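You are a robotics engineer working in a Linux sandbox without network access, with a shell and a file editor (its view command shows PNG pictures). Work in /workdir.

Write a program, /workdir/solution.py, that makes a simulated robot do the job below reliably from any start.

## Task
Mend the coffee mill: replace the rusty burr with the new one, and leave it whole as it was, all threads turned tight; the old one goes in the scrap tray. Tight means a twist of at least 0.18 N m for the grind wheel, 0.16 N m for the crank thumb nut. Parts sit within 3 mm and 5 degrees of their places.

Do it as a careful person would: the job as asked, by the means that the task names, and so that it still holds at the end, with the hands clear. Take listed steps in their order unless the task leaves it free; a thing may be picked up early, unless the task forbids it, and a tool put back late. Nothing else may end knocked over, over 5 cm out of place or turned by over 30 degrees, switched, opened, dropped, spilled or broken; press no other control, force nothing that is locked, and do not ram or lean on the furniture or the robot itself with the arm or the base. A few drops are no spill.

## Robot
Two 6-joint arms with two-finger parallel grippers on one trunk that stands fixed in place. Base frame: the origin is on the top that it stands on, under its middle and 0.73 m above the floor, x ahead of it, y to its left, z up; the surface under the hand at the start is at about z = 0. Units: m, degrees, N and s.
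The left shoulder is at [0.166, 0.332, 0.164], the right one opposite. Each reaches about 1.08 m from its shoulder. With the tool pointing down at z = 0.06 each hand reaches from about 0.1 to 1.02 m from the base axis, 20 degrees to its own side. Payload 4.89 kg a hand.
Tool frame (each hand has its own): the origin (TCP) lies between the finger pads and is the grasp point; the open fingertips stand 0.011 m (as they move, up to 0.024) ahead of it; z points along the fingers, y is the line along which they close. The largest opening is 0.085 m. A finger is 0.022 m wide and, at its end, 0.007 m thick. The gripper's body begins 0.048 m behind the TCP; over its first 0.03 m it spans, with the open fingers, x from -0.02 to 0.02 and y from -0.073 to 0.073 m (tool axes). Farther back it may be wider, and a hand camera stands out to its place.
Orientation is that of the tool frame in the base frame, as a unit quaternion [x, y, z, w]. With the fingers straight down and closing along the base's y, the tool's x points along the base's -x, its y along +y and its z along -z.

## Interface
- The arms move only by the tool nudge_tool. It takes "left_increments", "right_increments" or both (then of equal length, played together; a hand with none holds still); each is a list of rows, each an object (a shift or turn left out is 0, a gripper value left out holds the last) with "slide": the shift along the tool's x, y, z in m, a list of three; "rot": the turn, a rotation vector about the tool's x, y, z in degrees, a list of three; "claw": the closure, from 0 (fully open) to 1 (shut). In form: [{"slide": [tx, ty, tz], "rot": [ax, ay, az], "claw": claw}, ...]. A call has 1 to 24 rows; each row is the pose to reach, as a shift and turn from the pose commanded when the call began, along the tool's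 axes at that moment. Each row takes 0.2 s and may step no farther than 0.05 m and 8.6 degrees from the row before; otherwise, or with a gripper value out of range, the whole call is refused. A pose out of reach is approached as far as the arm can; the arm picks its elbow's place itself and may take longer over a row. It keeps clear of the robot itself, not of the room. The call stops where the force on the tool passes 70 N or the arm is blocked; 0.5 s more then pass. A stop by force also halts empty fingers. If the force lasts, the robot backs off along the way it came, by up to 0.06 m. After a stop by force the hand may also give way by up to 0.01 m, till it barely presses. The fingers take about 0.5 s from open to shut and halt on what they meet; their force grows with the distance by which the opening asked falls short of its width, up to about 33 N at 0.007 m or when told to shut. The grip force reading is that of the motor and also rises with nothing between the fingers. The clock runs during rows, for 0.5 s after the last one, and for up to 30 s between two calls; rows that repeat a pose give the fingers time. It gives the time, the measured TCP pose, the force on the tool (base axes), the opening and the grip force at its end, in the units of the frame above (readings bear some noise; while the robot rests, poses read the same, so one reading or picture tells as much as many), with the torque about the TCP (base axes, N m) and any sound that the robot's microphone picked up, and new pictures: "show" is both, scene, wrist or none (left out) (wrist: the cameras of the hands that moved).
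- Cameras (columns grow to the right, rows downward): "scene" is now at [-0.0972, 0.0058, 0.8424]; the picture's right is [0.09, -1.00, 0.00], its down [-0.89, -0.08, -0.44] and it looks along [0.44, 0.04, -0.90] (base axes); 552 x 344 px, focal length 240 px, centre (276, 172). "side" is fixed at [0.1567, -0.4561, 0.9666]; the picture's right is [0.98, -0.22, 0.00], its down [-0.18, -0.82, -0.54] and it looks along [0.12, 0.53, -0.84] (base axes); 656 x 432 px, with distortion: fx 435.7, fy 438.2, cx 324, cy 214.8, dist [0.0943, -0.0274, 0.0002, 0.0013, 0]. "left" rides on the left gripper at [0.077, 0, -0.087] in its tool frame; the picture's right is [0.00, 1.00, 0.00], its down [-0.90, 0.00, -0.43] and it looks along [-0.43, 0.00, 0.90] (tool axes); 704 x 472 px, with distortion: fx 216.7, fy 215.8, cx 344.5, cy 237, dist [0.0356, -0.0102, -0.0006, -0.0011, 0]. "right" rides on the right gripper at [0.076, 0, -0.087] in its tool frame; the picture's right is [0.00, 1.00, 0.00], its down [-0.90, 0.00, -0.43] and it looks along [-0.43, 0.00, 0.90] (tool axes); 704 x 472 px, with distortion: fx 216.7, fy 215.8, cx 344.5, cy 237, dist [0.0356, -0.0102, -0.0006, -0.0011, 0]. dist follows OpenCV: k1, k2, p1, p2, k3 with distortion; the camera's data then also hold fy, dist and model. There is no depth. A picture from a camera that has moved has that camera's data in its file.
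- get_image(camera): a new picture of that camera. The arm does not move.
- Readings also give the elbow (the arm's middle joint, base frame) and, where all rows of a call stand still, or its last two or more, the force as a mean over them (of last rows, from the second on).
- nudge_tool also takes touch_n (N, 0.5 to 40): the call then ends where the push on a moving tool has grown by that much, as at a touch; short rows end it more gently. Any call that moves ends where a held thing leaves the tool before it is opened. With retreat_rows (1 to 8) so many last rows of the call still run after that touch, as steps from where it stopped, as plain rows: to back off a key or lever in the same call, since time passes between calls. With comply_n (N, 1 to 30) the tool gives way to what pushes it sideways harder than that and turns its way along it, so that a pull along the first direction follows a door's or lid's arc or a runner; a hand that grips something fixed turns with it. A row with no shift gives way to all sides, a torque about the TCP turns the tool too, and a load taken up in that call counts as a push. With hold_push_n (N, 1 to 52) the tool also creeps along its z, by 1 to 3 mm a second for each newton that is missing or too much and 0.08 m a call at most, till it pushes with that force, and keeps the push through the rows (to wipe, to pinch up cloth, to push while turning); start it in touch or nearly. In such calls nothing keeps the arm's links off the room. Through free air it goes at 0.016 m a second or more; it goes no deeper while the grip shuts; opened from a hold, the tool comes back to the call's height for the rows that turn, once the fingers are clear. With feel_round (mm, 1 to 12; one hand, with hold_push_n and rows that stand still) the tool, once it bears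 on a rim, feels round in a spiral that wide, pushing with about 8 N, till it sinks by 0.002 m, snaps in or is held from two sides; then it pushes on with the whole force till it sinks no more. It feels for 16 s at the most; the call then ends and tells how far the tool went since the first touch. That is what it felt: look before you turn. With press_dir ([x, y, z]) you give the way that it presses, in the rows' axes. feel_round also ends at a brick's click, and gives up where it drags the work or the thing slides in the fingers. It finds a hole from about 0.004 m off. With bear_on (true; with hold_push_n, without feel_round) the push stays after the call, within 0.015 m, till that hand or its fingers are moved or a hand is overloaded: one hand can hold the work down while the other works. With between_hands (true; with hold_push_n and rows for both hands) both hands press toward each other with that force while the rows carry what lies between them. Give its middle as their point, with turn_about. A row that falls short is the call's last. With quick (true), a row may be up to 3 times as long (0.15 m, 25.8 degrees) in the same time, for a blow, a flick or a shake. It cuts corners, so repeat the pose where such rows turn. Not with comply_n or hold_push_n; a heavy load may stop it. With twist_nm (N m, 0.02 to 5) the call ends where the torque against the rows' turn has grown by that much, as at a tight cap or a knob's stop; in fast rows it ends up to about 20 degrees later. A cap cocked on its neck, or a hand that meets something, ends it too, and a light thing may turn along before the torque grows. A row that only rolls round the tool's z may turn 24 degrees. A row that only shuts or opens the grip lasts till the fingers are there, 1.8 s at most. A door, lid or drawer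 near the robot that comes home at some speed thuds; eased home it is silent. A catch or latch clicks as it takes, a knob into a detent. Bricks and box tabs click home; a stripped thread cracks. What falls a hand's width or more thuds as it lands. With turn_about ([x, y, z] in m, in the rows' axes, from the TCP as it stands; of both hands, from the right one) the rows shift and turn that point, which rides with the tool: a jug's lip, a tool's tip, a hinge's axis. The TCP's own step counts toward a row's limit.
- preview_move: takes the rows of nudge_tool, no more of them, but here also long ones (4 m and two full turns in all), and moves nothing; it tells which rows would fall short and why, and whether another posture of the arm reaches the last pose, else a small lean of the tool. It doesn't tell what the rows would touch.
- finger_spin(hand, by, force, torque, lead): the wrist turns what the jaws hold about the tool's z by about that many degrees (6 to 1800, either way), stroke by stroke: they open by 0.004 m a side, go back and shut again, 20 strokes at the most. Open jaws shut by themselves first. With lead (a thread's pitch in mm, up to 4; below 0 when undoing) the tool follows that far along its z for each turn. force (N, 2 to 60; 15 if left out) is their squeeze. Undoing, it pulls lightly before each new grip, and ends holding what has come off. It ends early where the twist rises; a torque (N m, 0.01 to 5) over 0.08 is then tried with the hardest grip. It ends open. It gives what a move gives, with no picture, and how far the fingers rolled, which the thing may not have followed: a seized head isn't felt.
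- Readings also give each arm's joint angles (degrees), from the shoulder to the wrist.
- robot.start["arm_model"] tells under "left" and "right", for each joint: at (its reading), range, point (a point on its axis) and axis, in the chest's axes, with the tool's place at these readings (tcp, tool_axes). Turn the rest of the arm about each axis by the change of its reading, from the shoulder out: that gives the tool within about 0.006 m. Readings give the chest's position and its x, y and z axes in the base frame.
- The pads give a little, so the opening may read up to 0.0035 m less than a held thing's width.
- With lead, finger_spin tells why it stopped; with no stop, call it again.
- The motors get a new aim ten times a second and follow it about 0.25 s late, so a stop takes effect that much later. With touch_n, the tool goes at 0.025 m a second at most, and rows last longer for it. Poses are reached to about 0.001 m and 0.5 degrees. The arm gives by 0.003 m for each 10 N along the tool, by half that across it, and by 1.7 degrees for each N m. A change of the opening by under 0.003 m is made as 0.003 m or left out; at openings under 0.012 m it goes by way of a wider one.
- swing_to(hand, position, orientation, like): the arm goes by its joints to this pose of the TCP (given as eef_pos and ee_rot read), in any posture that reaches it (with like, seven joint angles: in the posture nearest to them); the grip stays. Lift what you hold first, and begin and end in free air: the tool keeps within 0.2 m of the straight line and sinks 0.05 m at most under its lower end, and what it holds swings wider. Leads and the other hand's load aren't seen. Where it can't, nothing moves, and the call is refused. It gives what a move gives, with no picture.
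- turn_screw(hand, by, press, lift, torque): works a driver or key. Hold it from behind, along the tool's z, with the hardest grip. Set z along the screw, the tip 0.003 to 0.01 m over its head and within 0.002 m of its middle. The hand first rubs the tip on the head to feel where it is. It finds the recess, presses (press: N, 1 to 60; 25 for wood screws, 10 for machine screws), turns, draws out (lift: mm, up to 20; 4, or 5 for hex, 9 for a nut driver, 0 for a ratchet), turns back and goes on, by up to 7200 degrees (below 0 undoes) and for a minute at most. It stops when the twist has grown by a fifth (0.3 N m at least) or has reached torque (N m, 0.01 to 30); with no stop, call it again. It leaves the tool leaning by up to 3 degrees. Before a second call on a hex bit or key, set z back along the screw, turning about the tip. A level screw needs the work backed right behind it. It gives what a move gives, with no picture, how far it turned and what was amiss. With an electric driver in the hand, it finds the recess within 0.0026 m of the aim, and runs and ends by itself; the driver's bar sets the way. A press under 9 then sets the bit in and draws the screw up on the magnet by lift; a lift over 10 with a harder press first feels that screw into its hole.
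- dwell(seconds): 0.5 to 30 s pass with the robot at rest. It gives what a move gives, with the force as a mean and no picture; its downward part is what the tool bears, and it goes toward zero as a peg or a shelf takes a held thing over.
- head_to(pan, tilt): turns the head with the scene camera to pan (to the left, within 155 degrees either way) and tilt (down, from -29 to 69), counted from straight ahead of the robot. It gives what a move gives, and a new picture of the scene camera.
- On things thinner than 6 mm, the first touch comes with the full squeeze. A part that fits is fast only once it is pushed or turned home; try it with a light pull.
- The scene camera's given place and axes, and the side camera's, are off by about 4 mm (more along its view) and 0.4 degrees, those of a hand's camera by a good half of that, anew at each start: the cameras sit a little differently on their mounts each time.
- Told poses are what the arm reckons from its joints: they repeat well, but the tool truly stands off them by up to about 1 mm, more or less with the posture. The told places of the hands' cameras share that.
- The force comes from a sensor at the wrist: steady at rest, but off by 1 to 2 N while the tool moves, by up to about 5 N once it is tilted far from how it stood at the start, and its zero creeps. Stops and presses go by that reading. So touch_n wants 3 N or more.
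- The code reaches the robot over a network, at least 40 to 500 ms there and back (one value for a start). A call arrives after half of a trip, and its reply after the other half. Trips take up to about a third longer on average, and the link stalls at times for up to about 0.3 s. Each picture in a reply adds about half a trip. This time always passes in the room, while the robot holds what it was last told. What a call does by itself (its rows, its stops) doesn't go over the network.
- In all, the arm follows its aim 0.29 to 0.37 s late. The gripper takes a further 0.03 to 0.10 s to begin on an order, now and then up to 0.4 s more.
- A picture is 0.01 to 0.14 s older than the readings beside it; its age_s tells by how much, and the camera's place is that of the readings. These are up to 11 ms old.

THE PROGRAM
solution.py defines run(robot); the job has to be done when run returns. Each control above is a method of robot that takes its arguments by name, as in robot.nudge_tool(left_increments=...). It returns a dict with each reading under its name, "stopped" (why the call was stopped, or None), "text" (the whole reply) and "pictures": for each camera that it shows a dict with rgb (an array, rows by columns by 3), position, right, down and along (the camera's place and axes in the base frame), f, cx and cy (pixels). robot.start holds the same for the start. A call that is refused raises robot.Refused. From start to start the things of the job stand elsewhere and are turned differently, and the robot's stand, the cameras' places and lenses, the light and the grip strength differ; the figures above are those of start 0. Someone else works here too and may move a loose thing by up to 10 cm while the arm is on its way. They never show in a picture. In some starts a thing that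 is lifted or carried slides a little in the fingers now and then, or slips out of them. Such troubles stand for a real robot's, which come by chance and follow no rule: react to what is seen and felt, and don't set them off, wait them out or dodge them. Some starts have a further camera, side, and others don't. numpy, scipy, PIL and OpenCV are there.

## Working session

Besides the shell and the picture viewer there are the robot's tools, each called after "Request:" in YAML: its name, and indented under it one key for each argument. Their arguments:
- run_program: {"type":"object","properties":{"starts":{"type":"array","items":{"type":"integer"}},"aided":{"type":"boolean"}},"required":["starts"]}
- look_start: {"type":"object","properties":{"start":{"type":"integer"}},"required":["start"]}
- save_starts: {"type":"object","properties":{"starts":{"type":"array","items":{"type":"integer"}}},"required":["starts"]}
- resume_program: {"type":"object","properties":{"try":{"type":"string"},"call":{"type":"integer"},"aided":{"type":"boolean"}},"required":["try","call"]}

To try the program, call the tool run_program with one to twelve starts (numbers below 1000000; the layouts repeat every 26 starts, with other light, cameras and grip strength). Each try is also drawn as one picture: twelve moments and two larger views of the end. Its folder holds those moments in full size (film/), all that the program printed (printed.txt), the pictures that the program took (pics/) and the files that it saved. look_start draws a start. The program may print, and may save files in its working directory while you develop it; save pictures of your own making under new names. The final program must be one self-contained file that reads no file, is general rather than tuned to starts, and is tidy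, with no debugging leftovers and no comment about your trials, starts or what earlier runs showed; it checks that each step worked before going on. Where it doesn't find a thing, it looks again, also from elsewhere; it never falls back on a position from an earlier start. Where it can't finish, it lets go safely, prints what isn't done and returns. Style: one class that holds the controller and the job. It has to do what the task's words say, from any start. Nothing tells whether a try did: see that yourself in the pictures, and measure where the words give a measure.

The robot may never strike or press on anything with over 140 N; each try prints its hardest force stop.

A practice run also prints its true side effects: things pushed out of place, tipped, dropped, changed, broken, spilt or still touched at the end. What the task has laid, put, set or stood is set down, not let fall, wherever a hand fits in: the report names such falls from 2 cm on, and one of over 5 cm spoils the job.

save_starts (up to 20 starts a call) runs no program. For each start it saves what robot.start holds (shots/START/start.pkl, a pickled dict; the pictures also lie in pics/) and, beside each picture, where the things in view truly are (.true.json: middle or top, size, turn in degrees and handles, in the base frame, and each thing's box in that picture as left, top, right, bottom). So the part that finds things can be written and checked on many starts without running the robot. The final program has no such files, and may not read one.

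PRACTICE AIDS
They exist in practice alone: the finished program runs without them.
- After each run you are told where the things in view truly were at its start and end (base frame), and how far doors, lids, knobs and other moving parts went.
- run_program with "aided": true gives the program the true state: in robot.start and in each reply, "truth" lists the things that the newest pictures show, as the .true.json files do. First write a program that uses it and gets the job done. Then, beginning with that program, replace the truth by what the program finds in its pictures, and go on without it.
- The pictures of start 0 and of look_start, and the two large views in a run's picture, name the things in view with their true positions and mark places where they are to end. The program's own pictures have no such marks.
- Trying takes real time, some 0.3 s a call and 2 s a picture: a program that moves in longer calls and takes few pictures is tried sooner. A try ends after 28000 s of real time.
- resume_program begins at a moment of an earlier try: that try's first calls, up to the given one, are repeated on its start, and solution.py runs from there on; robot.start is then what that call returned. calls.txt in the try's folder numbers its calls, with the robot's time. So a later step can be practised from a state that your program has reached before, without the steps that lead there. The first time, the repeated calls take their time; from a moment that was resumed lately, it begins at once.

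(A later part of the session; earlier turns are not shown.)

```bash
cd /workdir && cat dev/v5/sol.py | sed -n 520,1010p
```

```text
def best_place(views, name, centre, half, floor, others, expected):
    """The place near the centre whose contours fit the views best, with what is seen of them and their length.

    The part's middle keeps out of the other things' columns; an axis like the expected one wins a tie."""
    size = MESHES[name].size
    step, z = min(max(size / 20, half / 100), 0.0015), floor + 0.7 * min(size, 0.03)
    grid = square_grid(centre, step * math.ceil((half + 1.7 * size) / step), step)
    sights = [Sight(view.origin, edge_map(view, grid, z, 0.06) * in_sight(view, grid, z)[..., None], grid[0, 0], step, z)
              for view in views]
    tint = np.median([shows(view, PARTS[name].colour, grid, z) for view in views], 0).astype(np.float32)
    allowed = (distance(grid, centre) <= half) & (cv2.GaussianBlur(tint, (0, 0), 0.5 * size / step) > 2 * PARTS[name].fill)
    for x, y, radius, top in others[distance(others[:, :2], centre) < half + others[:, 2]]:
        allowed &= (distance(grid, (x, y)) >= radius) | (top < floor + 0.008)
    rests = PARTS[name].rests + ([(0, 35)] if floor > TRAY_TOP else [])

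    def worth(place):
        return merit(*agreement(sights, name, place)) + 0.01 * place.axes[:, 2] @ expected

    fits = [place for _, place in sorted(resting_fits(sights, name, rests, floor, allowed), key=lambda fit: -fit[0])[:4]]
    place = max((polished(sights, name, place, False) for place in fits), key=worth)
    if floor > TRAY_TOP or place.axes[:, 2] @ expected < 0.99 or worth(place) < 0.2:
        free = polished(sights, name, place, True)
        apart = free.axes[:, 2] @ place.axes[:, 2] < 0.985 or abs(floor_of(name, free) - floor) > 0.003
        if floor > TRAY_TOP or (apart and worth(free) > worth(place) + 0.12):
            place = free
    return place, agreement(sights, name, place)


def colour_share(view, name, place):
    """How much of the part's inner area shows its colour."""
    shape = MESHES[name]
    points = shape.points[shape.points[:, 2] < 0.0105] if name == 'crank' else 0.8 * shape.points + 0.2 * shape.middle
    points = placed(points, place)
    return shows(view, PARTS[name].colour, points[None, :, :2], points[None, :, 2]).mean()


def refined(view, name, place):
    """The exact place of a part that is seen closely from about its axis."""
    view = view._replace(origin=(view.origin - place.origin) @ place.axes, axes=place.axes.T @ view.axes)
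    (height, radius), xy, yaw = PARTS[name].rim, np.zeros(2), 0.0
    middle, found, points = fit_circle(view, xy, height, radius, 0.002)
    if abs(found - radius) < 0.0005 + 0.03 * radius and len(points) > 0.5 * len(ROUND):
        xy = middle
    if name == 'collar':
        yaw = square_hole_yaw(view, xy, height)
    if name == 'crank':
        yaw = find_bar(view, xy, 0.009, 0.030, 0.055) or yaw
    if name == 'hopper':
        xy = fit_circle(view, xy, 0.060, 0.011, 0.0015)[0]
        yaw = find_bar(view, xy, 0.058, 0.024, 0.044) or yaw
    return Place(placed(np.r_[xy, 0], place), place.axes @ frame(yaw))


class MillMender:
    """The right hand strips and rebuilds the mill; the left one takes the rusty burr to the scrap tray."""

    def __init__(self, robot):
        self.robot = robot
        self.state = robot.start
        chest = np.array(robot.start['chest position'])
        self.base = {hand: chest[:2] + robot.start['arm_model'][hand]['point'][0][:2] for hand in SIDE}
        self.aim = {hand: self.measured(hand) for hand in SIDE}
        self.load = dict.fromkeys(SIDE)
        self.wood = {}
        self.mounting = {hand: np.zeros(6) for hand in SIDE}
        self.table = square_grid(np.array([0.4, 0.0]), 0.8, CELL)
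        self.bare_room = self.table_room = None
        self.mill = self.mill_yaw = self.mill_view = None
        self.mounted = ['rusty burr', *STACK]
        self.handled = 'mill'
        self.hopper_turn = 0.0
        self.loose = {}
        self.lost = {}
        self.misses = []
        self.chance = np.random.default_rng(0)

    # ---------------------------------------------------------------- arms

    def measured(self, hand):
        return Place(np.array(self.state[hand + '_eef_pos']), Rotation.from_quat(self.state[hand + '_ee_rot']).as_matrix())

    def wrist(self, hand):
        return self.state[hand + '_joint angles'][6]

    def pose(self, hand):
        """The commanded pose; its yaw counts the wrist's turns."""
        yaw, lean, tilt = Rotation.from_matrix(self.aim[hand].axes @ DOWN).as_euler('ZXY', degrees=True)
        rough = SIDE[hand] * (self.state[hand + '_joint angles'][0] - self.wrist(hand))
        return np.r_[self.aim[hand].origin, rough + wrap(yaw - rough), lean, tilt]

    def heading(self, hand, xy):
        """The direction of the arm with its wrist over this point: the yaw in the middle of the wrist's range."""
        reach = xy[:2] - self.base[hand]
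        skew = math.degrees(math.asin(min(WRIST_OFFSET / np.linalg.norm(reach), 0.9)))
        return bearing(reach) - SIDE[hand] * skew

    def nearest_yaw(self, hand, xy, yaw, period=360):
        """Of the yaws that the period makes alike, the one nearest to the middle of the wrist's range."""
        middle = self.heading(hand, xy)
        return middle + wrap(yaw - middle, period)

    def outward(self, hand, xy):
        """The yaw that points away from the nearer of the two arms."""
        base = min(self.base.values(), key=lambda base: distance(base, xy))
        middle = self.heading(hand, xy)
        return middle + np.clip(wrap(bearing(xy - base) - middle), -140, 140)

    def yaws_around(self, hand, xy, step):
        """Yaws all round, beginning with the one that points away from the robot."""
        turns = sorted(range(step - 180, 181, step), key=abs)
        return [self.nearest_yaw(hand, xy, self.outward(hand, xy) + turn) for turn in turns]

    def rows(self, hand, poses):
        """The poses as shifts and turns from the commanded one; the turns go on past half a turn."""
        start, axes = self.aim[hand]
        rows, last = [], np.zeros(3)
        for pose in poses:
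            turn = Rotation.from_matrix(axes.T @ tool_axes(pose)).as_rotvec(degrees=True)
            last = turn * (1 - 360 / np.linalg.norm(turn)) if distance(turn, last) > 180 else turn
            rows.append({'slide': ((pose[:3] - start) @ axes).tolist(), 'rot': last.tolist()})
        return rows

    def nudge(self, hand, rows, **options):
        """Plays the rows and keeps track of the commanded pose. Tells whether they ran through."""
        start, axes = self.aim[hand]
        way = axes @ rows[-1].get('slide', np.zeros(3))
        self.state = self.robot.nudge_tool(**{hand + '_increments': rows}, **options)
        if not self.state['stopped'] and 'out of reach' not in self.state['text']:
            turn = Rotation.from_rotvec(rows[-1].get('rot', np.zeros(3)), degrees=True)
            self.aim[hand] = Place(start + way, axes @ turn.as_matrix())
            return True
        position, axes = self.measured(hand)
        if "row's line" in self.state['text'] and way @ way > 1e-10:
            position = start + way * (way @ (position - start)) / (way @ way)
        self.aim[hand] = Place(position, axes)
        return False

    def move(self, hand, *goals, step=0.04, opening=None, **options):
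        """Moves through these poses in straight lines. Tells whether the hand got to the last."""
        poses = [self.pose(hand)]
        for goal in goals:
            change = goal - poses[-1]
            count = max(1, math.ceil(np.linalg.norm(change[:3]) / step), math.ceil(abs(change[3:]).sum() / 8.3))
            poses += list(np.linspace(poses[-1], goal, count + 1)[1:])
        for first in range(1, len(poses), 21):
            rows = self.rows(hand, poses[first:first + 21])
            if opening is not None:
                rows[0]['claw'] = 1 - opening / FULL_OPENING
            if not self.nudge(hand, rows, **options):
                return False
        return True

    def rise(self, hand, height, **options):
        return self.move(hand, shifted(self.pose(hand), height * UP), **options)

    def roll(self, hand, degrees, sink=0.0, rate=23.5, **options):
        """Turns the tool about its own axis; positive is clockwise from above."""
        count = max(1, math.ceil(abs(degrees) / rate))
        for first in range(0, count, 24):
            shares = np.arange(1, min(24, count - first) + 1) / count
            if not self.nudge(hand, [{'slide': [0, 0, sink * f], 'rot': [0, 0, degrees * f]} for f in shares], **options):
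                return False
        return True

    def jaws(self, hand, opening):
        self.nudge(hand, [{'claw': 1 - min(opening / FULL_OPENING, 1)}])

    def settle(self, hand):
        """In free air, draws the tracked pose toward the measured one, so that no error builds up."""
        (aimed, aimed_axes), (position, axes) = self.aim[hand], self.measured(hand)
        error = Rotation.from_matrix(aimed_axes.T @ axes).as_rotvec()
        self.aim[hand] = Place(aimed + 0.4 * (position - aimed), aimed_axes @ Rotation.from_rotvec(0.4 * error).as_matrix())

    def arc(self, hand, start, goal):
        """Poses from start to goal, with the wrist going round the arm's base."""
        ends = []
        for pose in (start, goal):
            reach = pose[:2] - WRIST_BEHIND * tool_axes(pose)[:2, 2] - self.base[hand]
            ends.append(np.r_[np.linalg.norm(reach), bearing(reach), pose[2:]])
        count = math.ceil(max(distance(start[:3], goal[:3]) / 0.034, abs(goal - start)[3:].sum() / 7.5, 1))
        poses = np.linspace(*ends, count + 1)
        for pose in poses:
            pose[:2] = self.base[hand] + pose[0] * along(pose[1]) + WRIST_BEHIND * tool_axes(pose)[:2, 2]
        return poses

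    def route(self, hand, goal, opening=0.06):
        """Poses that cross to above the goal, each as low as is clear, or else where it is most nearly so."""
        poses, things = self.arc(hand, self.pose(hand), goal), self.obstacles()
        if self.load[hand]:
            poses[1:-1, 2] = 0
        for pose in poses:
            low = max(pose[2], TRAY_TOP + 0.015 - self.underside(hand, pose), 0.32 * (self.mill_yaw is None))
            best = -math.inf, low
            for pose[2] in np.arange(low, max(low, 0.34) + 0.001, 0.02):
                best = max(best, (round(self.clearance(hand, pose, things, opening), 3), pose[2]))
                if best[0] >= 0.014:
                    break
            pose[2] = best[1]
        poses[:, 2] = maximum_filter1d(poses[:, 2], 3)
        return poses

    def travel(self, hand, goal, opening=None):
        """Goes up, across and down. Tells whether the hand got there."""
        poses = self.route(hand, goal, max(opening or 0, self.state[hand + '_width']))
        done = poses[0][2] < self.pose(hand)[2] + 0.002 or self.move(hand, poses[0])
        done = done and self.move(hand, *poses[1:], step=0.046, opening=opening)
        done = done and (poses[-1][2] < goal[2] + 0.0005 or self.move(hand, goal, step=0.022))
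        self.settle(hand)
        return done

    def rest_pose(self, hand, heading, reach, z):
        return pose_at(self.base[hand] + reach * along(heading) + WRIST_OFFSET * along(heading + SIDE[hand] * 90), z, heading)

    def swing_left(self, *headings):
        """Turns the raised left arm about its base."""
        if self.pose('left')[2] < 0.33:
            self.rise('left', 0.34 - self.pose('left')[2])
        for heading in headings:
            pose = self.rest_pose('left', heading, 0.40, 0.42)
            self.state = self.robot.swing_to(
                hand='left', position=pose[:3].tolist(), orientation=Rotation.from_matrix(tool_axes(pose)).as_quat().tolist(),
                like=[-heading, -5, 0, 85, 80, 90, 0])
            self.aim['left'] = self.measured('left')

    # ---------------------------------------------------------------- room to move

    def seat(self, name):
        return standing(self.mill, PARTS[name].seat, self.mill_yaw + self.hopper_turn * (name == 'hopper'))

    def obstacles(self, skip=None):
        """Upright columns (x, y, radius, top) that cover the mill and the parts that no hand holds."""
        if self.mill_yaw is None:
            return np.array([KEEP_OUT])
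        body = self.mill + square_grid(0, BODY_HALF - 0.007, 0.0116).reshape(-1, 2) @ frame(self.mill_yaw)[:2, :2].T
        columns = [KEEP_OUT, (*self.mill, 0.006, SHAFT_TOP), (*(self.mill + 0.078 * along(self.mill_yaw - 90)), 0.012, 0.04)]
        columns += [(*xy, 0.0085, BODY_TOP + 0.002) for xy in body]
        columns += [(*xy, 0.02, 0.02) for xy in self.lost.values()]
        held = [load.name for load in self.load.values() if load]
        for name, place in [(name, self.seat(name)) for name in self.mounted] + list(self.loose.items()):
            if name != skip and name not in held:
                columns += [(x, y, 0.003, z) for x, y, z in placed(MESHES[name].points, place)]
        return np.array(columns)

    def room_at(self, room, xy):
        cells = np.clip(np.rint((xy - self.table[0, 0]) / CELL).astype(int), 0, len(room) - 1)
        return room[cells[..., 0], cells[..., 1]]

    def arm_balls(self, hand, pose):
        """Balls (x, y, z, radius) that cover the arm from shoulder to wrist, or None if the pose is out of range."""
        ahead = tool_axes(pose)[:, 2]
        wrist = pose[:3] - WRIST_BEHIND * ahead
        heading = self.heading(hand, wrist)
        left = np.r_[along(heading + 90), 0]
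        link = np.cross(ahead, left)
        joint, offset = wrist - WRIST_LINK * link / np.linalg.norm(link), SIDE[hand] * WRIST_OFFSET * left
        shoulder = np.r_[self.base[hand], SHOULDER_HEIGHT]
        span = joint - offset - shoulder
        length = np.linalg.norm(span)
        if not 0.17 < length < 0.8 or distance(wrist[:2], self.base[hand]) < 0.26 or abs(pose[3] - heading) > WRIST_LIMIT + 8:
            return None
        part = (UPPER_ARM ** 2 - FOREARM ** 2 + length ** 2) / (2 * length)
        elbow = shoulder + (part * span + math.sqrt(UPPER_ARM ** 2 - part ** 2) * np.cross(span, left)) / length
        centres = np.r_[np.linspace(shoulder, elbow, 6) + offset, np.linspace(elbow, joint - offset, 7), [joint, wrist]]
        return np.c_[centres, np.full(len(centres), 0.057)]

    def clearance(self, hand, pose, things, opening):
        """The least gap between the arm, hand and load at this pose and the things round them."""
        arm = self.arm_balls(hand, pose)
        if arm is None:
            return -1.0
        tool, balls = Place(pose[:3], tool_axes(pose)), hand_balls(opening)
        if self.load[hand]:
            points = placed(MESHES[self.load[hand].name].points[::3], self.load[hand].place)
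            balls = np.r_[balls, np.c_[points, np.full(len(points), 0.003)]]
        balls = np.r_[np.c_[placed(balls[:, :3], tool), balls[:, 3]], arm[-3:]]
        x, under, radius = balls[:, 0], balls[:, 2] - balls[:, 3], balls[:, 3]
        tall = np.maximum(NEAR - x, self.room_at(self.table_room, balls[:, :2]) if self.mill is not None else 0) - radius
        balls = np.r_[balls, arm]
        return min((gaps(balls[:, :3], things) - balls[:, 3]).min(), under[radius > 0.015].min(),
                   np.maximum(tall, under - TALL).min(), (FAR - x - radius).min() + 0.02)

    def reaches(self, hand, pose):
        """Tells whether the arm can get to this pose without meeting the robot or the end of a joint."""
        poses = self.route(hand, pose)
        rows = self.rows(hand, [*poses[::math.ceil(len(poses) / 8)], poses[-1], pose])
        return 'fall short' not in self.robot.preview_move(**{hand + '_increments': rows})['text']

    def easiest(self, hand, poses, opening, skip=None):
        """Of poses in order of liking, the number of the first in reach with ample room, else of the roomiest.

        None if the hand fits nowhere."""
        things, tight, refused = self.obstacles(skip), [], 0
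        for number, pose in enumerate(poses):
            gap = self.clearance(hand, pose, things, opening)
            if gap > 0.001:
                gap = min(gap, self.clearance(hand, shifted(pose, max(0, 0.27 - pose[2]) * UP), things, opening) + 0.01)
            if gap > 0.008 and refused < 15:
                if self.reaches(hand, pose):
                    return number
                refused += 1
            elif gap > 0.001:
                tight.append((-min(gap, 0.008), number))
        return next((number for _, number in sorted(tight)[:15] if self.reaches(hand, poses[number])), None)

    def carried(self, hand, pose):
        """The place of the hand's load with the tool at this pose."""
        origin, axes = self.load[hand].place
        return Place(pose[:3] + tool_axes(pose) @ origin, tool_axes(pose) @ axes)

    def underside(self, hand, pose):
        """The height of the lowest point of the fingers and the load, counted from the TCP."""
        load = self.load[hand]
        fingers = (finger_corners(load.width if load else 0) @ tool_axes(pose)[2]).min()
        return min(fingers, floor_of(load.name, self.carried(hand, pose)) - pose[2]) if load else fingers

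    def hovering(self, hand, xy, z, yaw, tilt):
        """The pose at which the load's middle is over the point, and nothing of it or the fingers under z."""
        pose = pose_at((0, 0), 0, yaw, tilt)
        return shifted(pose, np.r_[xy - centre_of(self.load[hand].name, self.carried(hand, pose)), z - self.underside(hand, pose)])

    def free_spot(self, hand):
        """A pose that holds the load as upright as can be, a little above a bare place on the table."""
        load = self.load[hand]
        size = MESHES[load.name].size + 0.015 * (not load.proper)
        tilt = max(TILTS, key=lambda tilt: self.carried(hand, pose_at((0, 0), 0, 0, tilt)).axes[2, 2] - 1e-5 * abs(tilt))
        spots = self.table[::2, ::2].reshape(-1, 2)
        bare, table = self.room_at(self.bare_room, spots), self.room_at(self.table_room, spots)
        spots, bare, table = (values[bare > size + 0.005] for values in (spots, bare, table))
        gap = np.minimum(bare - size - 0.015, table - 0.07 - size / 2)
        for x, y, radius, top in self.obstacles()[1:]:
            gap = np.minimum(gap, distance(spots, (x, y)) - radius - size - 0.01 - min(top, 0.06))
        reach = distance(spots, self.base[hand]) + 0.002 * max(tilt - 30, 0)
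        score = (np.minimum(gap, 0.03) + 0.15 * np.minimum(table, 0.17)
                 - 0.06 * distance(spots, self.mill) - 0.3 * np.maximum(0, abs(reach - 0.48) - 0.1)
                 - 0.3 * np.maximum(0, spots[:, 0] - FAR + 0.23))
        poses = []
        for spot in spots[np.argsort(-score)[:500]]:
            disc = polar_grid(spot, np.linspace(0, size + 0.01, 5))
            if (in_sight(self.mill_view, disc, 0) & ~shows(self.mill_view, 'wood', disc, 0)).mean() < 0.04:
                poses += [self.hovering(hand, spot, 0.002, self.heading(hand, spot) + turn, tilt)
                          for turn in ((0,) if load.proper else (0, -45, 45, -90, 90))]
        number = self.easiest(hand, poses, load.width + 0.015)
        if number is None:
            raise RuntimeError(f'there is no room for the {load.name} on the table')
        return shifted(poses[number], 0.018 * UP)

    # ---------------------------------------------------------------- looking

    def look(self, hand):
        picture = self.robot.get_image(camera=hand)['pictures'][hand]
        rgb = picture['rgb'].astype(np.float32)
        red, green, blue = cv2.split(np.log(cv2.GaussianBlur(rgb, (0, 0), 0.8) + 6))
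        tones = cv2.merge([green, red - green, green - blue])
        if hand not in self.wood:
            scene = tones[:FINGER_ROW]
            self.wood[hand] = np.median(scene[(scene[..., 0] > 3.5) & (scene[..., 2] > 0.15)], 0)
        axes = np.array([picture['right'], picture['down'], picture['along']]).T
        lens = (picture['f'], picture['fy'], picture['cx'], picture['cy'], *picture['dist'])
        grain = cv2.GaussianBlur(abs(green - cv2.GaussianBlur(green, (0, 0), 3)), (0, 0), 1.5)
        view = View(rgb, tones - self.wood[hand], grain, np.array(picture['position']), axes, lens)
        return remounted(view, self.mounting[hand])

    @staticmethod
    def view_pose(xy, z, yaw, tilt=0.0):
        """The pose with the TCP at the height z whose camera looks down on the point past the fingers."""
        pose = pose_at(xy + (0.0008 * tilt) * along(yaw), z, yaw, tilt)
        return shifted(pose, -(tool_axes(pose) @ CAMERA) * (1, 1, 0))

    def look_from(self, hand, pose):
        self.travel(hand, pose, opening=None if self.load[hand] else 0.06)
        return self.look(hand)

    def look_from_any(self, hand, poses):
        """The view from the first of the poses that has room, or None."""
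        number = self.easiest(hand, poses, 0.06)
        return None if number is None else self.look_from(hand, poses[number])

    def look_down(self, hand, xy, z):
        """Looks down on a point from whichever side has room, at this height or higher."""
        return self.look_from_any(hand, [self.view_pose(xy, z + extra, yaw, tilt) for extra in (0, 0.05, 0.1, 0.16)
                                         for tilt in (0, 30) for yaw in self.yaws_around(hand, xy, 30)])

    def survey(self):
        """Finds the mill and the new burr's tray, and maps the table and where it is bare. Tells whether the mill stands."""
        views, found = [], None
        for xy in ((0.42, -0.34), (0.38, 0.12), (0.24, -0.04), (0.22, -0.16), (0.22, 0.16)):
            if not found or len(views) < 3:
                views.append(self.look_from('right', self.view_pose(np.array(xy), 0.40, 0.0)))
                found = find_mill(views[-1], np.array([0.3, 0.0]), 0.4) or found
        self.mill = found[0] if found else find_copper(views)
        bare = np.zeros(self.table.shape[:2], bool)
        table = distance(self.table, self.mill) < (0.11 if found else 0.16)
        for view in views:
            seen = in_sight(view, self.table, 0)
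            wood = (seen & shows(view, 'wood', self.table, 0)).astype(np.uint8)
            bare |= cv2.morphologyEx(wood, cv2.MORPH_OPEN, np.ones((5, 5))) > 0
            for colour in ('blue', 'red'):
                tray = find_tray(view, colour, np.array([0.3, 0.0]), 0.6, 0.01)
                if tray is not None:
                    table |= distance(self.table, middle_of(tray)) < 0.1
                    if colour == 'blue':
                        self.loose['new burr'] = standing(middle_of(tray), TRAY_FLOOR)
        table = cv2.morphologyEx((bare | table).astype(np.uint8), cv2.MORPH_CLOSE, np.ones((9, 9)))
        self.bare_room, self.table_room = (CELL * cv2.distanceTransform(mask.astype(np.uint8), cv2.DIST_L2, 5)
                                           for mask in (bare, table))
        return bool(found)

    def view_mill(self, hand):
        """Brings the camera straight above the mill. Returns the view and the rim by which the mill shows."""
        places = [(self.mill, 0.26), (self.mill, 0.36), (np.array([0.26, -0.1]), 0.4), (np.array([0.3, 0.1]), 0.4)]
        for _ in range(8):
            xy, z = places.pop(0)
            view = self.look_from(hand, self.view_pose(xy, z, self.outward(hand, xy)))
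            found = find_mill(view, xy, 0.3 if z > 0.3 else 0.12)
            if found:
                self.mill = fit_circle(view, found[0], *found[1], 0.004, True)[0]
                if z < 0.3 and distance(self.mill, xy) < 0.012:
                    return view, found[1]
                places.insert(0, (self.mill, 0.26))
            elif not places:
                break
        raise RuntimeError('the mill is lost from sight')

    def calibrate(self, hand):
        """Finds how the hand's camera truly sits, from views of the mill's rim from several sides."""
        for _ in range(3):
            view, (z, radius) = self.view_mill(hand)
            yaw = self.outward(hand, self.mill)
            poses = [self.view_pose(self.mill, 0.33, yaw), self.view_pose(self.mill, 0.26, yaw, 30)]
            poses += [pose_at(self.mill, 0.26, side)
                      for side in sorted((self.nearest_yaw(hand, self.mill, yaw + turn) for turn in (-120, 120)),
                                         key=lambda side: abs(side - yaw))]
            views = [view] + [self.look_from(hand, pose) for pose in poses]
            guess = np.r_[np.zeros(6), self.mill, radius]
            middles = [next((xy for _, xy in find_rings(view, self.mill, 0.02, z, radius)), self.mill) for view in views]
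            for reach in (0.004, 0.002, 0.002):
                fits = [fit_circle(remounted(view, guess), xy, z, guess[8], reach, True) for view, xy in zip(views, middles)]
                guess = fit_mounting(views, [points for _, _, points in fits], z, guess)
                middles = [guess[6:8]] * len(views)
            if all(distance(xy, guess[6:8]) < 0.0008 and len(points) > 30 for xy, _, points in fits):
                self.mounting[hand] = guess[:6]
                return
        raise RuntimeError(f'the {hand} camera cannot be calibrated on the mill')

    def measure_mill(self, hand):
        """Measures where the mill stands and how it is turned, and sees if the part last handled is on its shaft."""
        name = self.handled
        beneath = [other for other in self.mounted if other != name]
        if any(PARTS[fallen].seat < HOPPER_RIM[0] for fallen in self.lost):
            self.mill_view = self.look_from(hand, self.view_pose(self.mill, 0.26, self.outward(hand, self.mill)))
            if not find_mill(self.mill_view, self.mill, 0.011):
                self.mounted = beneath  # A fallen burr or hopper lies askew on it.
                return
        self.mill_view, rim = self.view_mill(hand)
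        self.mounted = beneath
        if topmost_part(self.mill_view, self.mill, rim) == name:
            self.mounted.append(name)
            self.loose.pop(name, None)
            self.lost.pop(name, None)
        bar = find_bar(self.mill_view, self.mill, *BARS['crank']) if 'crank' in self.mounted and name != 'crank' else None
        rough = (self.mill_yaw or 0.0) if bar is None else bar
        self.mill_yaw = rough + wrap(body_yaw(self.mill_view, self.mill) - rough, 90)

    def strays(self, view, name):
        """Spots on the table where something of the part's size and colour shows that is not accounted for."""
        grid, size = square_grid(view.origin[:2], 0.36, 0.002), MESHES[name].size
        z = 0.7 * min(size, 0.03)
        odd = in_sight(view, grid, z) & (self.room_at(self.table_room, grid) > 0.015) & shows(view, PARTS[name].colour, grid, z)
        for colour in ('wood', 'blue', 'red'):
            odd &= ~shows(view, colour, grid, z)
        odd = cv2.morphologyEx(odd.astype(np.uint8), cv2.MORPH_OPEN, np.ones((2, 2)))
        odd &= cv2.dilate(distance(edge_map(view, grid, z, 0.08), 0), np.ones((7, 7))) > 0.5
        for x, y, radius, top in self.obstacles()[1:]:
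            ends = [view.origin[:2] + ((x, y) - view.origin[:2]) * (view.origin[2] - z) / (view.origin[2] - height)
                    for height in (0, min(top, view.origin[2] - 0.05))]
            cells = [np.rint((end - grid[0, 0]) / 0.002).astype(int)[::-1].tolist() for end in ends]
            cv2.line(odd, *cells, 0, round((radius + 0.003) / 0.001))
        cover = cv2.GaussianBlur(odd.astype(np.float32), (0, 0), 0.5 * size / 0.002)
        peaks = (cover == cv2.dilate(cover, np.ones((round(size / 0.001) + 9,) * 2))) & (cover > PARTS[name].fill)
        return [(xy, floor_under(view, xy)) for xy in grid[peaks]]

    def inspect(self, hand, name, xy, floors, half, expected=np.zeros(3)):
        """Looks closely at a spot from above and from both sides. Returns how well the part matches there, and its place.

        The match counts for less where the fingers have missed before."""
        size, on_mill = MESHES[name].size, floors[0] > TRAY_TOP
        for _ in range(3):
            views = [self.look_down(hand, xy, floors[-1] + 0.088 + 0.5 * size)]
            if views[0] is None:
                break
```

```bash
cd /workdir && cat dev/v5/sol.py | sed -n 1010,1520p
```

```text
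                break
            above = self.pose(hand)
            for side in (1, -1):
                views.append(self.look_from_any(hand, [
                    shifted(above, np.r_[side * aside * along(above[3] + 90), extra])
                    for extra, aside in ((0, 0.07), (0.05, 0.08), (0, 0.04), (0.1, 0.09), (0.16, 0.1))]))
            views = [view for view in views if view is not None]
            others = np.array([[*self.mill, 0.015 * (name != 'hopper'), 1]]) if on_mill else self.obstacles()
            place, (seen, length) = max((best_place(views, name, xy, half, floor, others, expected) for floor in floors),
                                        key=lambda fit: merit(*fit[1]))
            centre, floor = centre_of(name, place), floor_of(name, place)
            colour = np.median([colour_share(view, name, place) for view in views])
            if on_mill:
                hidden = 'hopper' in self.mounted and distance(centre, self.mill) < 0.052 and floor < 0.15
                rests = floor > BODY_TOP - 0.003 - 0.4 * size and not hidden
            else:
                rests = floor < TRAY_TOP and self.room_at(self.table_room, centre) > 0
            if seen / length < 0.34 or colour < 0.2 or not rests:
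                break
            if distance(centre, xy) < 0.018:
                misses = sum(other == name and distance(spot, centre) < 0.03 for other, spot in self.misses)
                return seen / length + 0.5 * colour - 0.06 * misses, refined(views[0], name, place) if place.axes[2, 2] > 0.7 else place
            xy, half, floors = centre, 0.02, [floor] if on_mill else floors
        return 0.0, None

    def hiding_places(self, hand, name, last):
        """Looks round for a part, and yields what is worth a close look (point, floors, half width), likeliest first."""
        around = [*(self.mill + 0.15 * along(np.arange(0, 360, 90))),
                  *((x, SIDE[hand] * y) for x in (0.2, 0.45) for y in (-0.45, -0.2, 0.05, 0.25))]
        tried = []
        for number, spot in enumerate([last] + sorted(np.array(around), key=lambda spot: distance(spot, last))):
            view = self.look_down(hand, spot, 0.26)
            for xy, floor in sorted(self.strays(view, name), key=lambda stray: distance(stray[0], last))[:4] if view else []:
                if all(distance(xy, other) > 0.02 for other in tried):
                    tried.append(xy)
                    yield xy, [floor], 0.02 + MESHES[name].size
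            if number == 0:
                yield self.mill, PERCHES, 0.08
            if number == 4:
                for xy in self.mill + 0.055 * along(self.mill_yaw + np.arange(45, 360, 90)):
                    yield xy, PERCHES[:1], 0.05

    def find(self, hand, name):
        """The place of a loose part: looks where it was left, around there, on the mill and all over the table.

        The longer the search, the weaker a match it is content with. None if the part is not seen."""
        place = self.loose.pop(name, None)
        last = centre_of(name, place) if place else self.lost.pop(name, self.mill)
        best = self.inspect(hand, name, last, [floor_of(name, place)], 0.035, place.axes[:, 2]) if place else (0.0, None)
        spots = self.hiding_places(hand, name, last)
        for tries in range(5 * bool(place), 45):
            spot = best[0] < max(LIKELY, SURE - 0.015 * tries) and next(spots, None)
            if not spot:
                break
            best = max(best, self.inspect(hand, name, *spot), key=lambda found: found[0])
        if best[0] < LIKELY:
            self.lost[name] = last
            return None
        self.loose[name] = best[1]
        return best[1]

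    def find_scrap_tray(self, guess):
        """Outline of the scrap tray's rim, seen from above it."""
        places = [(guess, 0.2), (np.array([0.3, 0.35]), 0.3), (np.array([0.35, 0.15]), 0.33)]
        for _ in range(6):
            xy, z = places.pop(0)
            yaw = self.outward('left', xy)
            view = self.look_from('left', self.view_pose(xy + 0.07 * along(yaw), z, yaw, 30))
            outline = find_tray(view, 'red', xy, 0.3, TRAY_TOP)
            if outline is not None:
                if distance(middle_of(outline), xy) < 0.03:
                    return outline
                places.insert(0, (middle_of(outline), 0.2))
            elif not places:
                break
        raise RuntimeError('the scrap tray is not found')

    # ---------------------------------------------------------------- handling

    def bottom(self, hand):
        """The measured height of the underside of an upright load."""
        return placed(self.load[hand].place.origin, self.measured(hand))[2]

    def lower(self, hand, bottom, step=0.001, touch=5):
        """Moves an upright load straight down or up to this height. Tells whether nothing was touched."""
        return self.rise(hand, bottom - self.carried(hand, self.pose(hand)).origin[2], step=step, touch_n=touch)

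    def holds(self, hand):
        """Tells whether the hand still has its load."""
        load = self.load[hand]
        if load and abs(self.state[hand + '_width'] - load.width) > 0.004:
            self.lost[load.name] = centre_of(load.name, self.carried(hand, self.pose(hand)))
            self.load[hand] = None
        return self.load[hand] is not None

    def take(self, hand, name, place, grasp):
        """Comes down on the part and shuts the fingers on it. Tells whether it is held."""
        axes = tool_axes(grasp.pose)
        near = shifted(grasp.pose, -0.022 * axes[:, 2])
        on_mill = distance(grasp.pose[:2], self.mill) < 0.03
        above = shifted(near, max(0, SHAFT_TOP + 0.036 - near[2]) * on_mill * UP)
        if not self.travel(hand, above, grasp.width + 0.015):
            return False
        goals = [near, grasp.pose] if above[2] > near[2] else [grasp.pose]
        if self.move(hand, *goals, step=0.004, touch_n=6) or distance(self.measured(hand).origin, grasp.pose[:3]) < 0.0022:
            self.jaws(hand, 0)
            if abs(self.state[hand + '_width'] - grasp.width) < 0.003:
                held = Place((place.origin - grasp.pose[:3]) @ axes, axes.T @ place.axes)
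                self.load[hand] = Load(name, self.state[hand + '_width'], grasp.proper, held)
                self.loose.pop(name, None)
                return True
        self.let_go(hand, grasp.width, above[2])
        return False

    def let_go(self, hand, width, height=0.0):
        """Opens the fingers a little wider than this, draws them back, and rises to at least this height."""
        self.jaws(hand, width + 0.013)
        self.load[hand] = None
        back = shifted(self.pose(hand), -0.03 * self.aim[hand].axes[:, 2])
        goals = [back, shifted(back, (height - back[2]) * UP)] if height > back[2] else [back]
        self.move(hand, *goals, step=0.015)
        self.settle(hand)

    def set_down(self, hand, pose):
        """Carries the load to this pose and lowers it till it rests. Tells whether it got there."""
        load = self.load[hand]
        there = self.travel(hand, pose)
        if not self.holds(hand):
            return False
        if not there:
            raise RuntimeError(f'the way is blocked for the {load.name}')
        self.rise(hand, -0.032, step=0.002, touch_n=4)
        rests = self.holds(hand)
        if rests:
            place = self.carried(hand, pose)
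            floor = TRAY_FLOOR * (self.room_at(self.bare_room, centre_of(load.name, place)) == 0)
            self.loose[load.name] = resting(load.name, centre_of(load.name, place), floor, place.axes)
        self.let_go(hand, load.width)
        return rests

    def lay_aside(self, hand):
        """Puts the load on the table, upright if the grasp allows. Tells whether it got there."""
        return self.holds(hand) and self.set_down(hand, self.free_spot(hand))

    def tumble(self, hand):
        """Turns the held hopper round aslant just over the table, so that what has fallen into it drops out."""
        spot, things = self.free_spot(hand), self.obstacles()
        sweep = np.r_[0:135:15, 135:-135:-15, -135:1:15]
        paths = [[rolled(self.hovering(hand, spot[:2], 0.008, spot[3] + turn, 50), degrees - turn) for degrees in sweep]
                 for turn in (0, -30, 30, -60, 60, -90, 90)]
        paths = [path for path in paths if min(self.clearance(hand, pose, things, 0.022) for pose in path) > 0.005]
        number = self.easiest(hand, [path[0] for path in paths], 0.022)
        if number is not None and self.travel(hand, spot):
            self.move(hand, *paths[number], spot, shifted(spot, 0.04 * UP))
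            self.lost = dict.fromkeys(self.lost, spot[:2])

    def grasps(self, hand, name, place):
        """Ways to take a loose part, in order of liking."""
        part, xy, part_yaw = PARTS[name], place.origin[:2], bearing(place.axes[:, 0])
        yaws = self.yaws_around(hand, xy, 15) if place.axes[2, 2] > 0.7 else []
        if yaws and part.period > 90:
            yaw = self.nearest_yaw(hand, xy, part_yaw, 180)
            yaws = [yaw, self.nearest_yaw(hand, xy, yaw + 180)]
        if name == 'crank' and is_upright(place):
            yaws = [yaw for yaw in yaws if abs(wrap(self.mill_yaw + yaw - part_yaw - self.heading(hand, self.mill))) < 150]
        yield [axial_grasp(name, place, yaw) for yaw in yaws]
        pinches = sorted(pinch_grasps(name, place), key=lambda pinch: pinch[0] + self.chance.uniform(0, 6))
        for _, grasp in pinches:
            grasp.pose[3] = self.nearest_yaw(hand, grasp.pose[:2] - WRIST_BEHIND * tool_axes(grasp.pose)[:2, 2], grasp.pose[3])
        for _, alike in itertools.groupby(pinches, key=lambda pinch: pinch[1].width):
            yield [grasp for _, grasp in alike]

    def pick_up(self, hand, name):
        """Takes a loose part whose place is known, as it lies. Tells whether it is in the hand."""
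        self.handled, place = name, self.loose[name]
        floor = floor_of(name, place)
        for grasps in self.grasps(hand, name, place):
            number = self.easiest(hand, [grasp.pose for grasp in grasps], grasps[0].width + 0.015, name) if grasps else None
            if number is not None:
                if self.take(hand, name, place, grasps[number]):
                    self.rise(hand, 0.03 if floor < TRAY_TOP else SHAFT_TOP + 0.012 - floor, step=0.015)
                    return self.holds(hand)
                break
        self.misses.append((name, centre_of(name, place)))
        return False

    def tip_up(self, hand, name):
        """Pushes a part that lies aslant at its highest point, so that it rocks back on its base.

        Tells whether there was room for that."""
        place = self.loose[name]
        points = placed(MESHES[name].ends[0], place)
        peak, way = points[points[:, 2].argmax()], along(bearing(place.axes[:, 2]))
        stood = standing(place.origin[:2] - 0.015 * way, 0.0)
        if (gaps(placed(MESHES[name].points, stood), self.obstacles(name)).min() < 0.005
                or self.room_at(self.bare_room, stood.origin[:2]) < 0.035):
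            return False
        starts = [pose_at(peak[:2] + 0.03 * way, peak[2] + 0.014, self.nearest_yaw(hand, peak, bearing(way) + turn))
                  for turn in (0, 180)]
        starts = [start for start in starts
                  if self.clearance(hand, shifted(start, np.r_[-0.07 * way, 0]), self.obstacles(name), 0.02) > 0.005]
        number = self.easiest(hand, starts, 0.02, name)
        if number is None or not self.travel(hand, starts[number], 0.02):
            return False
        self.move(hand, shifted(starts[number], np.r_[-0.07 * way, 0]), step=0.004, touch_n=6)
        self.rise(hand, 0.03)
        self.settle(hand)
        self.loose[name] = stood
        return True

    def stand_mill_up(self, hand):
        """Takes a mill that lies on its side by the thumb nut, and raises it on to its base. Tells whether it was tried."""
        yaw, width = self.outward(hand, self.mill), PARTS['thumb nut'].grip.width
        views = [self.look_from(hand, self.view_pose(self.mill + aside * along(yaw + 90), 0.23, yaw)) for aside in (0, 0.08, -0.08)]
        place, (seen, length) = best_place(views, 'mill', self.mill, 0.08, 0.0, self.obstacles(), np.zeros(3))
        nut, lean = placed(NUT_HEIGHT * UP, place), math.acos(place.axes[2, 2])
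        back = bearing(-place.axes[:, 2])
        leans = np.linspace(lean, 0, 14)
        heights = np.maximum.accumulate(NUT_HEIGHT * np.cos(leans) + BODY_HALF * np.sin(leans) - BODY_TOP * np.minimum(np.cos(leans), 0))
        heights += np.linspace(0, 0.008, len(leans))
        paths = []
        for turn, first in ((0, -30), (0, -22), (0, -12), (180, 50), (180, 30)):
            yaw = self.nearest_yaw(hand, nut, back + turn)
            tilts = np.clip(first - np.sign(first) * np.degrees(lean - leans), -65, 72)
            poses = [pose_at(nut[:2] + aside * along(back), nut[2] + z - heights[0], yaw, tilt)
                     for aside, z, tilt in zip(np.linspace(0, 0.08, len(leans)), heights, tilts)]
            paths.append([shifted(pose, (0.009 - fingertip(width)) * tool_axes(pose)[:, 2]) for pose in poses])
        paths = [path for path in paths if self.clearance(hand, path[-1], self.obstacles(), width) > 0]
        number = self.easiest(hand, [path[0] for path in paths], width + 0.015) if merit(seen, length) > 0 else None
        if number is None:
            return False
        if self.take(hand, 'mill', place, Grasp(paths[number][0], width, False)):
            self.move(hand, *paths[number][1:], step=0.008)
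            self.rise(hand, -0.03, step=0.002, touch_n=10)
            self.let_go(hand, width, 0.3)
        return True

    # ---------------------------------------------------------------- work on the shaft

    def unscrew(self, hand, again):
        """Undoes the held part stroke by stroke until it lifts off its thread.

        On a second go it may have fallen back and be caught on the thread's start, so it is first turned forward."""
        load, pitch, turned = self.load[hand], PARTS[self.load[hand].name].pitch, 0
        if again:
            self.roll(hand, 90, pitch / 4, 6, twist_nm=0.12)
        while turned < 360 * (THREAD_TURNS + 3):
            stroke = WRIST_LIMIT + self.wrist(hand)
            self.roll(hand, -stroke, -pitch * stroke / 360 - 0.0005 * again)
            turned += stroke
            if again or turned > 360 * THREAD_TURNS + 60:
                before = self.pose(hand)
                if self.rise(hand, 0.006, step=0.002, touch_n=3):
                    return
                self.move(hand, before, step=0.002)
            self.jaws(hand, load.width + 0.012)
            self.roll(hand, WRIST_LIMIT - self.wrist(hand))
            self.jaws(hand, 0)
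        raise RuntimeError(f'the {load.name} does not come off its thread')

    def screw_on(self, hand):
        """Runs the held part down its thread and tightens it. Tells whether it is tight."""
        width, pitch = self.load[hand].width, PARTS[self.load[hand].name].pitch
        idle = self.state[hand + '_moment'][2]
        self.rise(hand, -0.001)
        turned = 0
        while turned < 360 * (THREAD_TURNS + 3) and self.holds(hand):
            start = self.wrist(hand)
            room = WRIST_LIMIT - start
            quick = min(room, max(0, 360 * THREAD_TURNS - 90 - turned))
            slow = room - quick
            free = quick < 1 or self.roll(hand, quick, pitch * quick / 360, 20, twist_nm=0.15)
            free = free and (slow < 1 or self.roll(hand, slow, pitch * slow / 360, 6, twist_nm=0.12))
            turned += self.wrist(hand) - start
            if not free and self.tighten(hand, idle):
                return turned > 360 * (THREAD_TURNS - 1)
            self.jaws(hand, width + 0.012)
            self.roll(hand, -WRIST_LIMIT - self.wrist(hand))
            idle = self.state[hand + '_moment'][2]
            self.jaws(hand, 0)
        return False

    def tighten(self, hand, idle):
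        """Turns on in small steps, bearing down so that the mill stays put. Tells whether the twist is reached."""
        self.rise(hand, -0.0015)
        for _ in range(25):
            if self.state[hand + '_moment'][2] - idle > TIGHT:
                return True
            if self.wrist(hand) > WRIST_LIMIT + 4:
                break
            self.roll(hand, 2.5)
        self.rise(hand, 0.0015)
        return False

    def wiggle(self, hand, radius, sway):
        """Bears lightly on the shaft and circles, so that the hole finds it."""
        self.rise(hand, -0.0012)
        centre = self.pose(hand)
        poses = [centre + np.r_[radius * min(1, i / 14) * along(i * 1080 / 22), -0.001 * i / 22,
                                sway * math.sin(i * math.pi / 11), 0, 0] for i in range(1, 23)]
        self.nudge(hand, self.rows(hand, poses + [shifted(centre, -0.001 * UP)] * 2))

    def slide_on(self, hand):
        """Slides the held part down the shaft to its seat, or to the top of its thread. Tells whether it is there."""
        part = PARTS[self.load[hand].name]
        goal = part.seat + part.pitch * THREAD_TURNS
        for attempt in range(6):
            free = self.bottom(hand) < SHOULDER - 0.003 or self.lower(hand, max(SHOULDER - 0.005, goal - 0.004))
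            if free and goal < SHOULDER - 0.012:
                free = self.lower(hand, goal + 0.004, step=0.0025)
            free = free and self.lower(hand, goal - 0.004)
            if not self.holds(hand) or free:
                return False
            if self.bottom(hand) < goal + 0.002:
                return True
            self.wiggle(hand, 0.0014 + 0.0003 * attempt, 4 + attempt if part.period in (90, 360) else 0)
        return False

    def lift_off(self, hand):
        """Draws the held part off the shaft. Tells whether it is still held."""
        width = self.load[hand].width
        for touch in (8, 12, 20):
            if self.lower(hand, SHAFT_TOP + 0.008, step=0.004, touch=touch) and self.holds(hand):
                return True
            if not self.holds(hand):
                break
        self.let_go(hand, width, MILL_TOP + 0.034)
        return False

    def take_off(self, hand, name, again=False):
        """Takes the topmost part off the mill. Tells whether it is in the hand."""
        self.handled, part, place = name, PARTS[name], self.seat(name)
        bar = find_bar(self.mill_view, self.mill, *BARS[name]) if name in BARS else None
        if bar is not None:
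            place = standing(self.mill, part.seat, bar)
            if name == 'hopper' and not again:
                self.hopper_turn = bar - self.mill_yaw
        if part.pitch:
            yaw = self.heading(hand, self.mill) - SIDE[hand] * (WRIST_LIMIT - 90 * again)
        elif part.period:
            yaw = self.nearest_yaw(hand, self.mill, bearing(place.axes[:, 0]), min(part.period, 180))
        else:
            yaw = self.outward(hand, self.mill)
        if not self.take(hand, name, place, axial_grasp(name, place, yaw)):
            return False
        if part.pitch:
            self.unscrew(hand, again)
        return self.lift_off(hand)

    def fit(self, hand):
        """Puts the load on the shaft, and lets go of it. Tells whether it is seated and tight."""
        load = self.load[hand]
        part = PARTS[load.name]
        if part.pitch:
            yaw = self.heading(hand, self.mill) + SIDE[hand] * WRIST_LIMIT
        elif part.period:
            turn = bearing(self.seat(load.name).axes[:, 0]) - bearing((DOWN @ load.place.axes)[:, 0])
            yaw = self.nearest_yaw(hand, self.mill, turn, part.period)
        else:
            yaw = self.outward(hand, self.mill)
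        there = self.travel(hand, axial_grasp(load.name, standing(self.mill, SHAFT_TOP + 0.009), yaw).pose)
        if there and self.holds(hand) and self.slide_on(hand):
            if part.period in (90, 360):
                self.roll(hand, -3)  # Tightening the nut drags it the other way in its play.
            done = not part.pitch or self.screw_on(hand)
            self.lost[load.name] = self.mill
            self.let_go(hand, load.width, MILL_TOP + 0.034)
            return done
        if not self.holds(hand):
            self.let_go(hand, load.width, MILL_TOP + 0.034)
        elif not there or self.lift_off(hand):
            self.lay_aside(hand)
        return False

    # ---------------------------------------------------------------- the job

    def gather(self, name):
        """Looks for a part that fell, and takes it down to the table if it lies on the mill."""
        for _ in range(4):
            place = self.find('right', name)
            if not place or floor_of(name, place) < BODY_TOP / 2:
                break
            if self.pick_up('right', name):
                self.lay_aside('right')
        self.measure_mill('right')

    def remove(self, name, again=False):
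        """Moves the topmost part from the mill to the table. Whatever fell into the hopper comes out with it."""
        for attempt in range(7):
            if name not in self.mounted:
                for fallen in [fallen for fallen in self.lost if name in (fallen, 'hopper')]:
                    self.gather(fallen)
                return
            if self.take_off('right', name, again or attempt > 0):
                if again or attempt > 0:
                    self.measure_mill('right')
                if name == 'hopper' and self.lost and self.holds('right'):
                    self.tumble('right')
                self.lay_aside('right')
            self.measure_mill('right')
        raise RuntimeError(f'the {name} does not come off')

    def install(self, name):
        """Moves a part from the table to its seat on the mill; one that does not stand well is first stood up.

        If it is nowhere to be seen, the hopper is taken off again and emptied."""
        emptied = False
        for _ in range(12):
            if name in self.mounted:
                self.remove(name, True)
            for lower in REBUILD[len(self.mounted):REBUILD.index(name)]:
                self.install(lower)
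            if not self.find('right', name):
                if emptied or 'hopper' not in self.mounted:
                    raise RuntimeError(f'the {name} is not found')
                for lower in self.mounted[:0:-1]:
                    self.remove(lower)
                emptied = True
            elif name == 'hopper' and 0.3 < self.loose[name].axes[2, 2] < 0.6 and self.tip_up('right', name):
                continue
            elif self.pick_up('right', name):
                if not self.load['right'].proper:
                    self.lay_aside('right')
                    continue
                done = self.fit('right')
                self.measure_mill('right')
                if done and name in self.mounted:
                    return
        raise RuntimeError(f'the {name} does not go on')

    def scrap_rusty_burr(self):
        name = 'rusty burr'
        self.travel('right', self.rest_pose('right', -20, 0.45, 0.30))
        self.swing_left(60, 0)
        tray = self.find_scrap_tray(np.array([0.25, 0.35]))
        if not self.mounting['left'].any():
            self.calibrate('left')
        self.measure_mill('left')
        laid = False
        for attempt in range(9):
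            if name not in self.mounted:
                place = self.find('left', name)
                if not place:
                    raise RuntimeError('the rusty burr is not found')
                if (laid or attempt > 4) and cv2.pointPolygonTest(tray, tuple(centre_of(name, place)), True) > 0.012:
                    self.swing_left(30, 120)
                    self.measure_mill('right')
                    return
            laid = False
            if (self.take_off if name in self.mounted else self.pick_up)('left', name):
                tray = self.find_scrap_tray(middle_of(tray))
                xy = middle_of(tray)
                laid = self.holds('left') and self.set_down('left', self.hovering('left', xy, 0.024, self.outward('left', xy), 30))
            if laid:
                self.mounted = []
            elif name in self.mounted:
                self.measure_mill('left')
        raise RuntimeError('the rusty burr does not get into the scrap tray')

    def prepare(self):
        self.swing_left(40, 120)
        for attempt in range(4):
            if self.survey():
                break
            if attempt == 3 or not self.stand_mill_up('right'):
                raise RuntimeError('the mill is not seen standing, and cannot be stood up')
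        self.calibrate('right')
        self.measure_mill('right')

    def withdraw(self):
        """Lowers any load till it rests, opens the hands and raises them."""
        for hand in SIDE:
            if self.holds(hand):
                if distance(self.pose(hand)[:2], self.mill) > 0.02 or self.bottom(hand) > SHAFT_TOP:
                    self.rise(hand, -self.pose(hand)[2], step=0.004, touch_n=4)
                self.let_go(hand, self.load[hand].width)
            if self.pose(hand)[2] < 0.3:
                self.rise(hand, 0.32 - self.pose(hand)[2])

    def persist(self, hand, step, *arguments):
        """Runs a step. After a mishap the hand gets clear, looks at the mill anew, frees itself and tries again."""
        for _ in range(2):
            try:
                return step(*arguments)
            except RuntimeError:
                if self.load[hand] and distance(self.pose(hand)[:2], self.mill) < 0.02:
                    self.let_go(hand, self.load[hand].width)
                self.rise(hand, max(0, 0.28 - self.pose(hand)[2]), step=0.02)
                self.measure_mill(hand)
                self.lay_aside(hand)
        return step(*arguments)

    def mend(self):
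        steps = [(f'take the {name} off', 'right', self.remove, name) for name in reversed(STACK)]
        steps += [('put the rusty burr in the scrap tray', 'left', self.scrap_rusty_burr)]
        steps += [(f'put the {name} on', 'right', self.install, name) for name in REBUILD]
        try:
            self.prepare()
            while steps:
                self.persist(*steps[0][1:])
                steps.pop(0)
            print('The mill is mended and the rusty burr is in the scrap tray.')
        except (RuntimeError, self.robot.Refused) as trouble:
            print(f'Stopped because {trouble}. Not done: {"; ".join(step[0] for step in steps)}.')
        self.withdraw()


def run(robot):
    MillMender(robot).mend()
```

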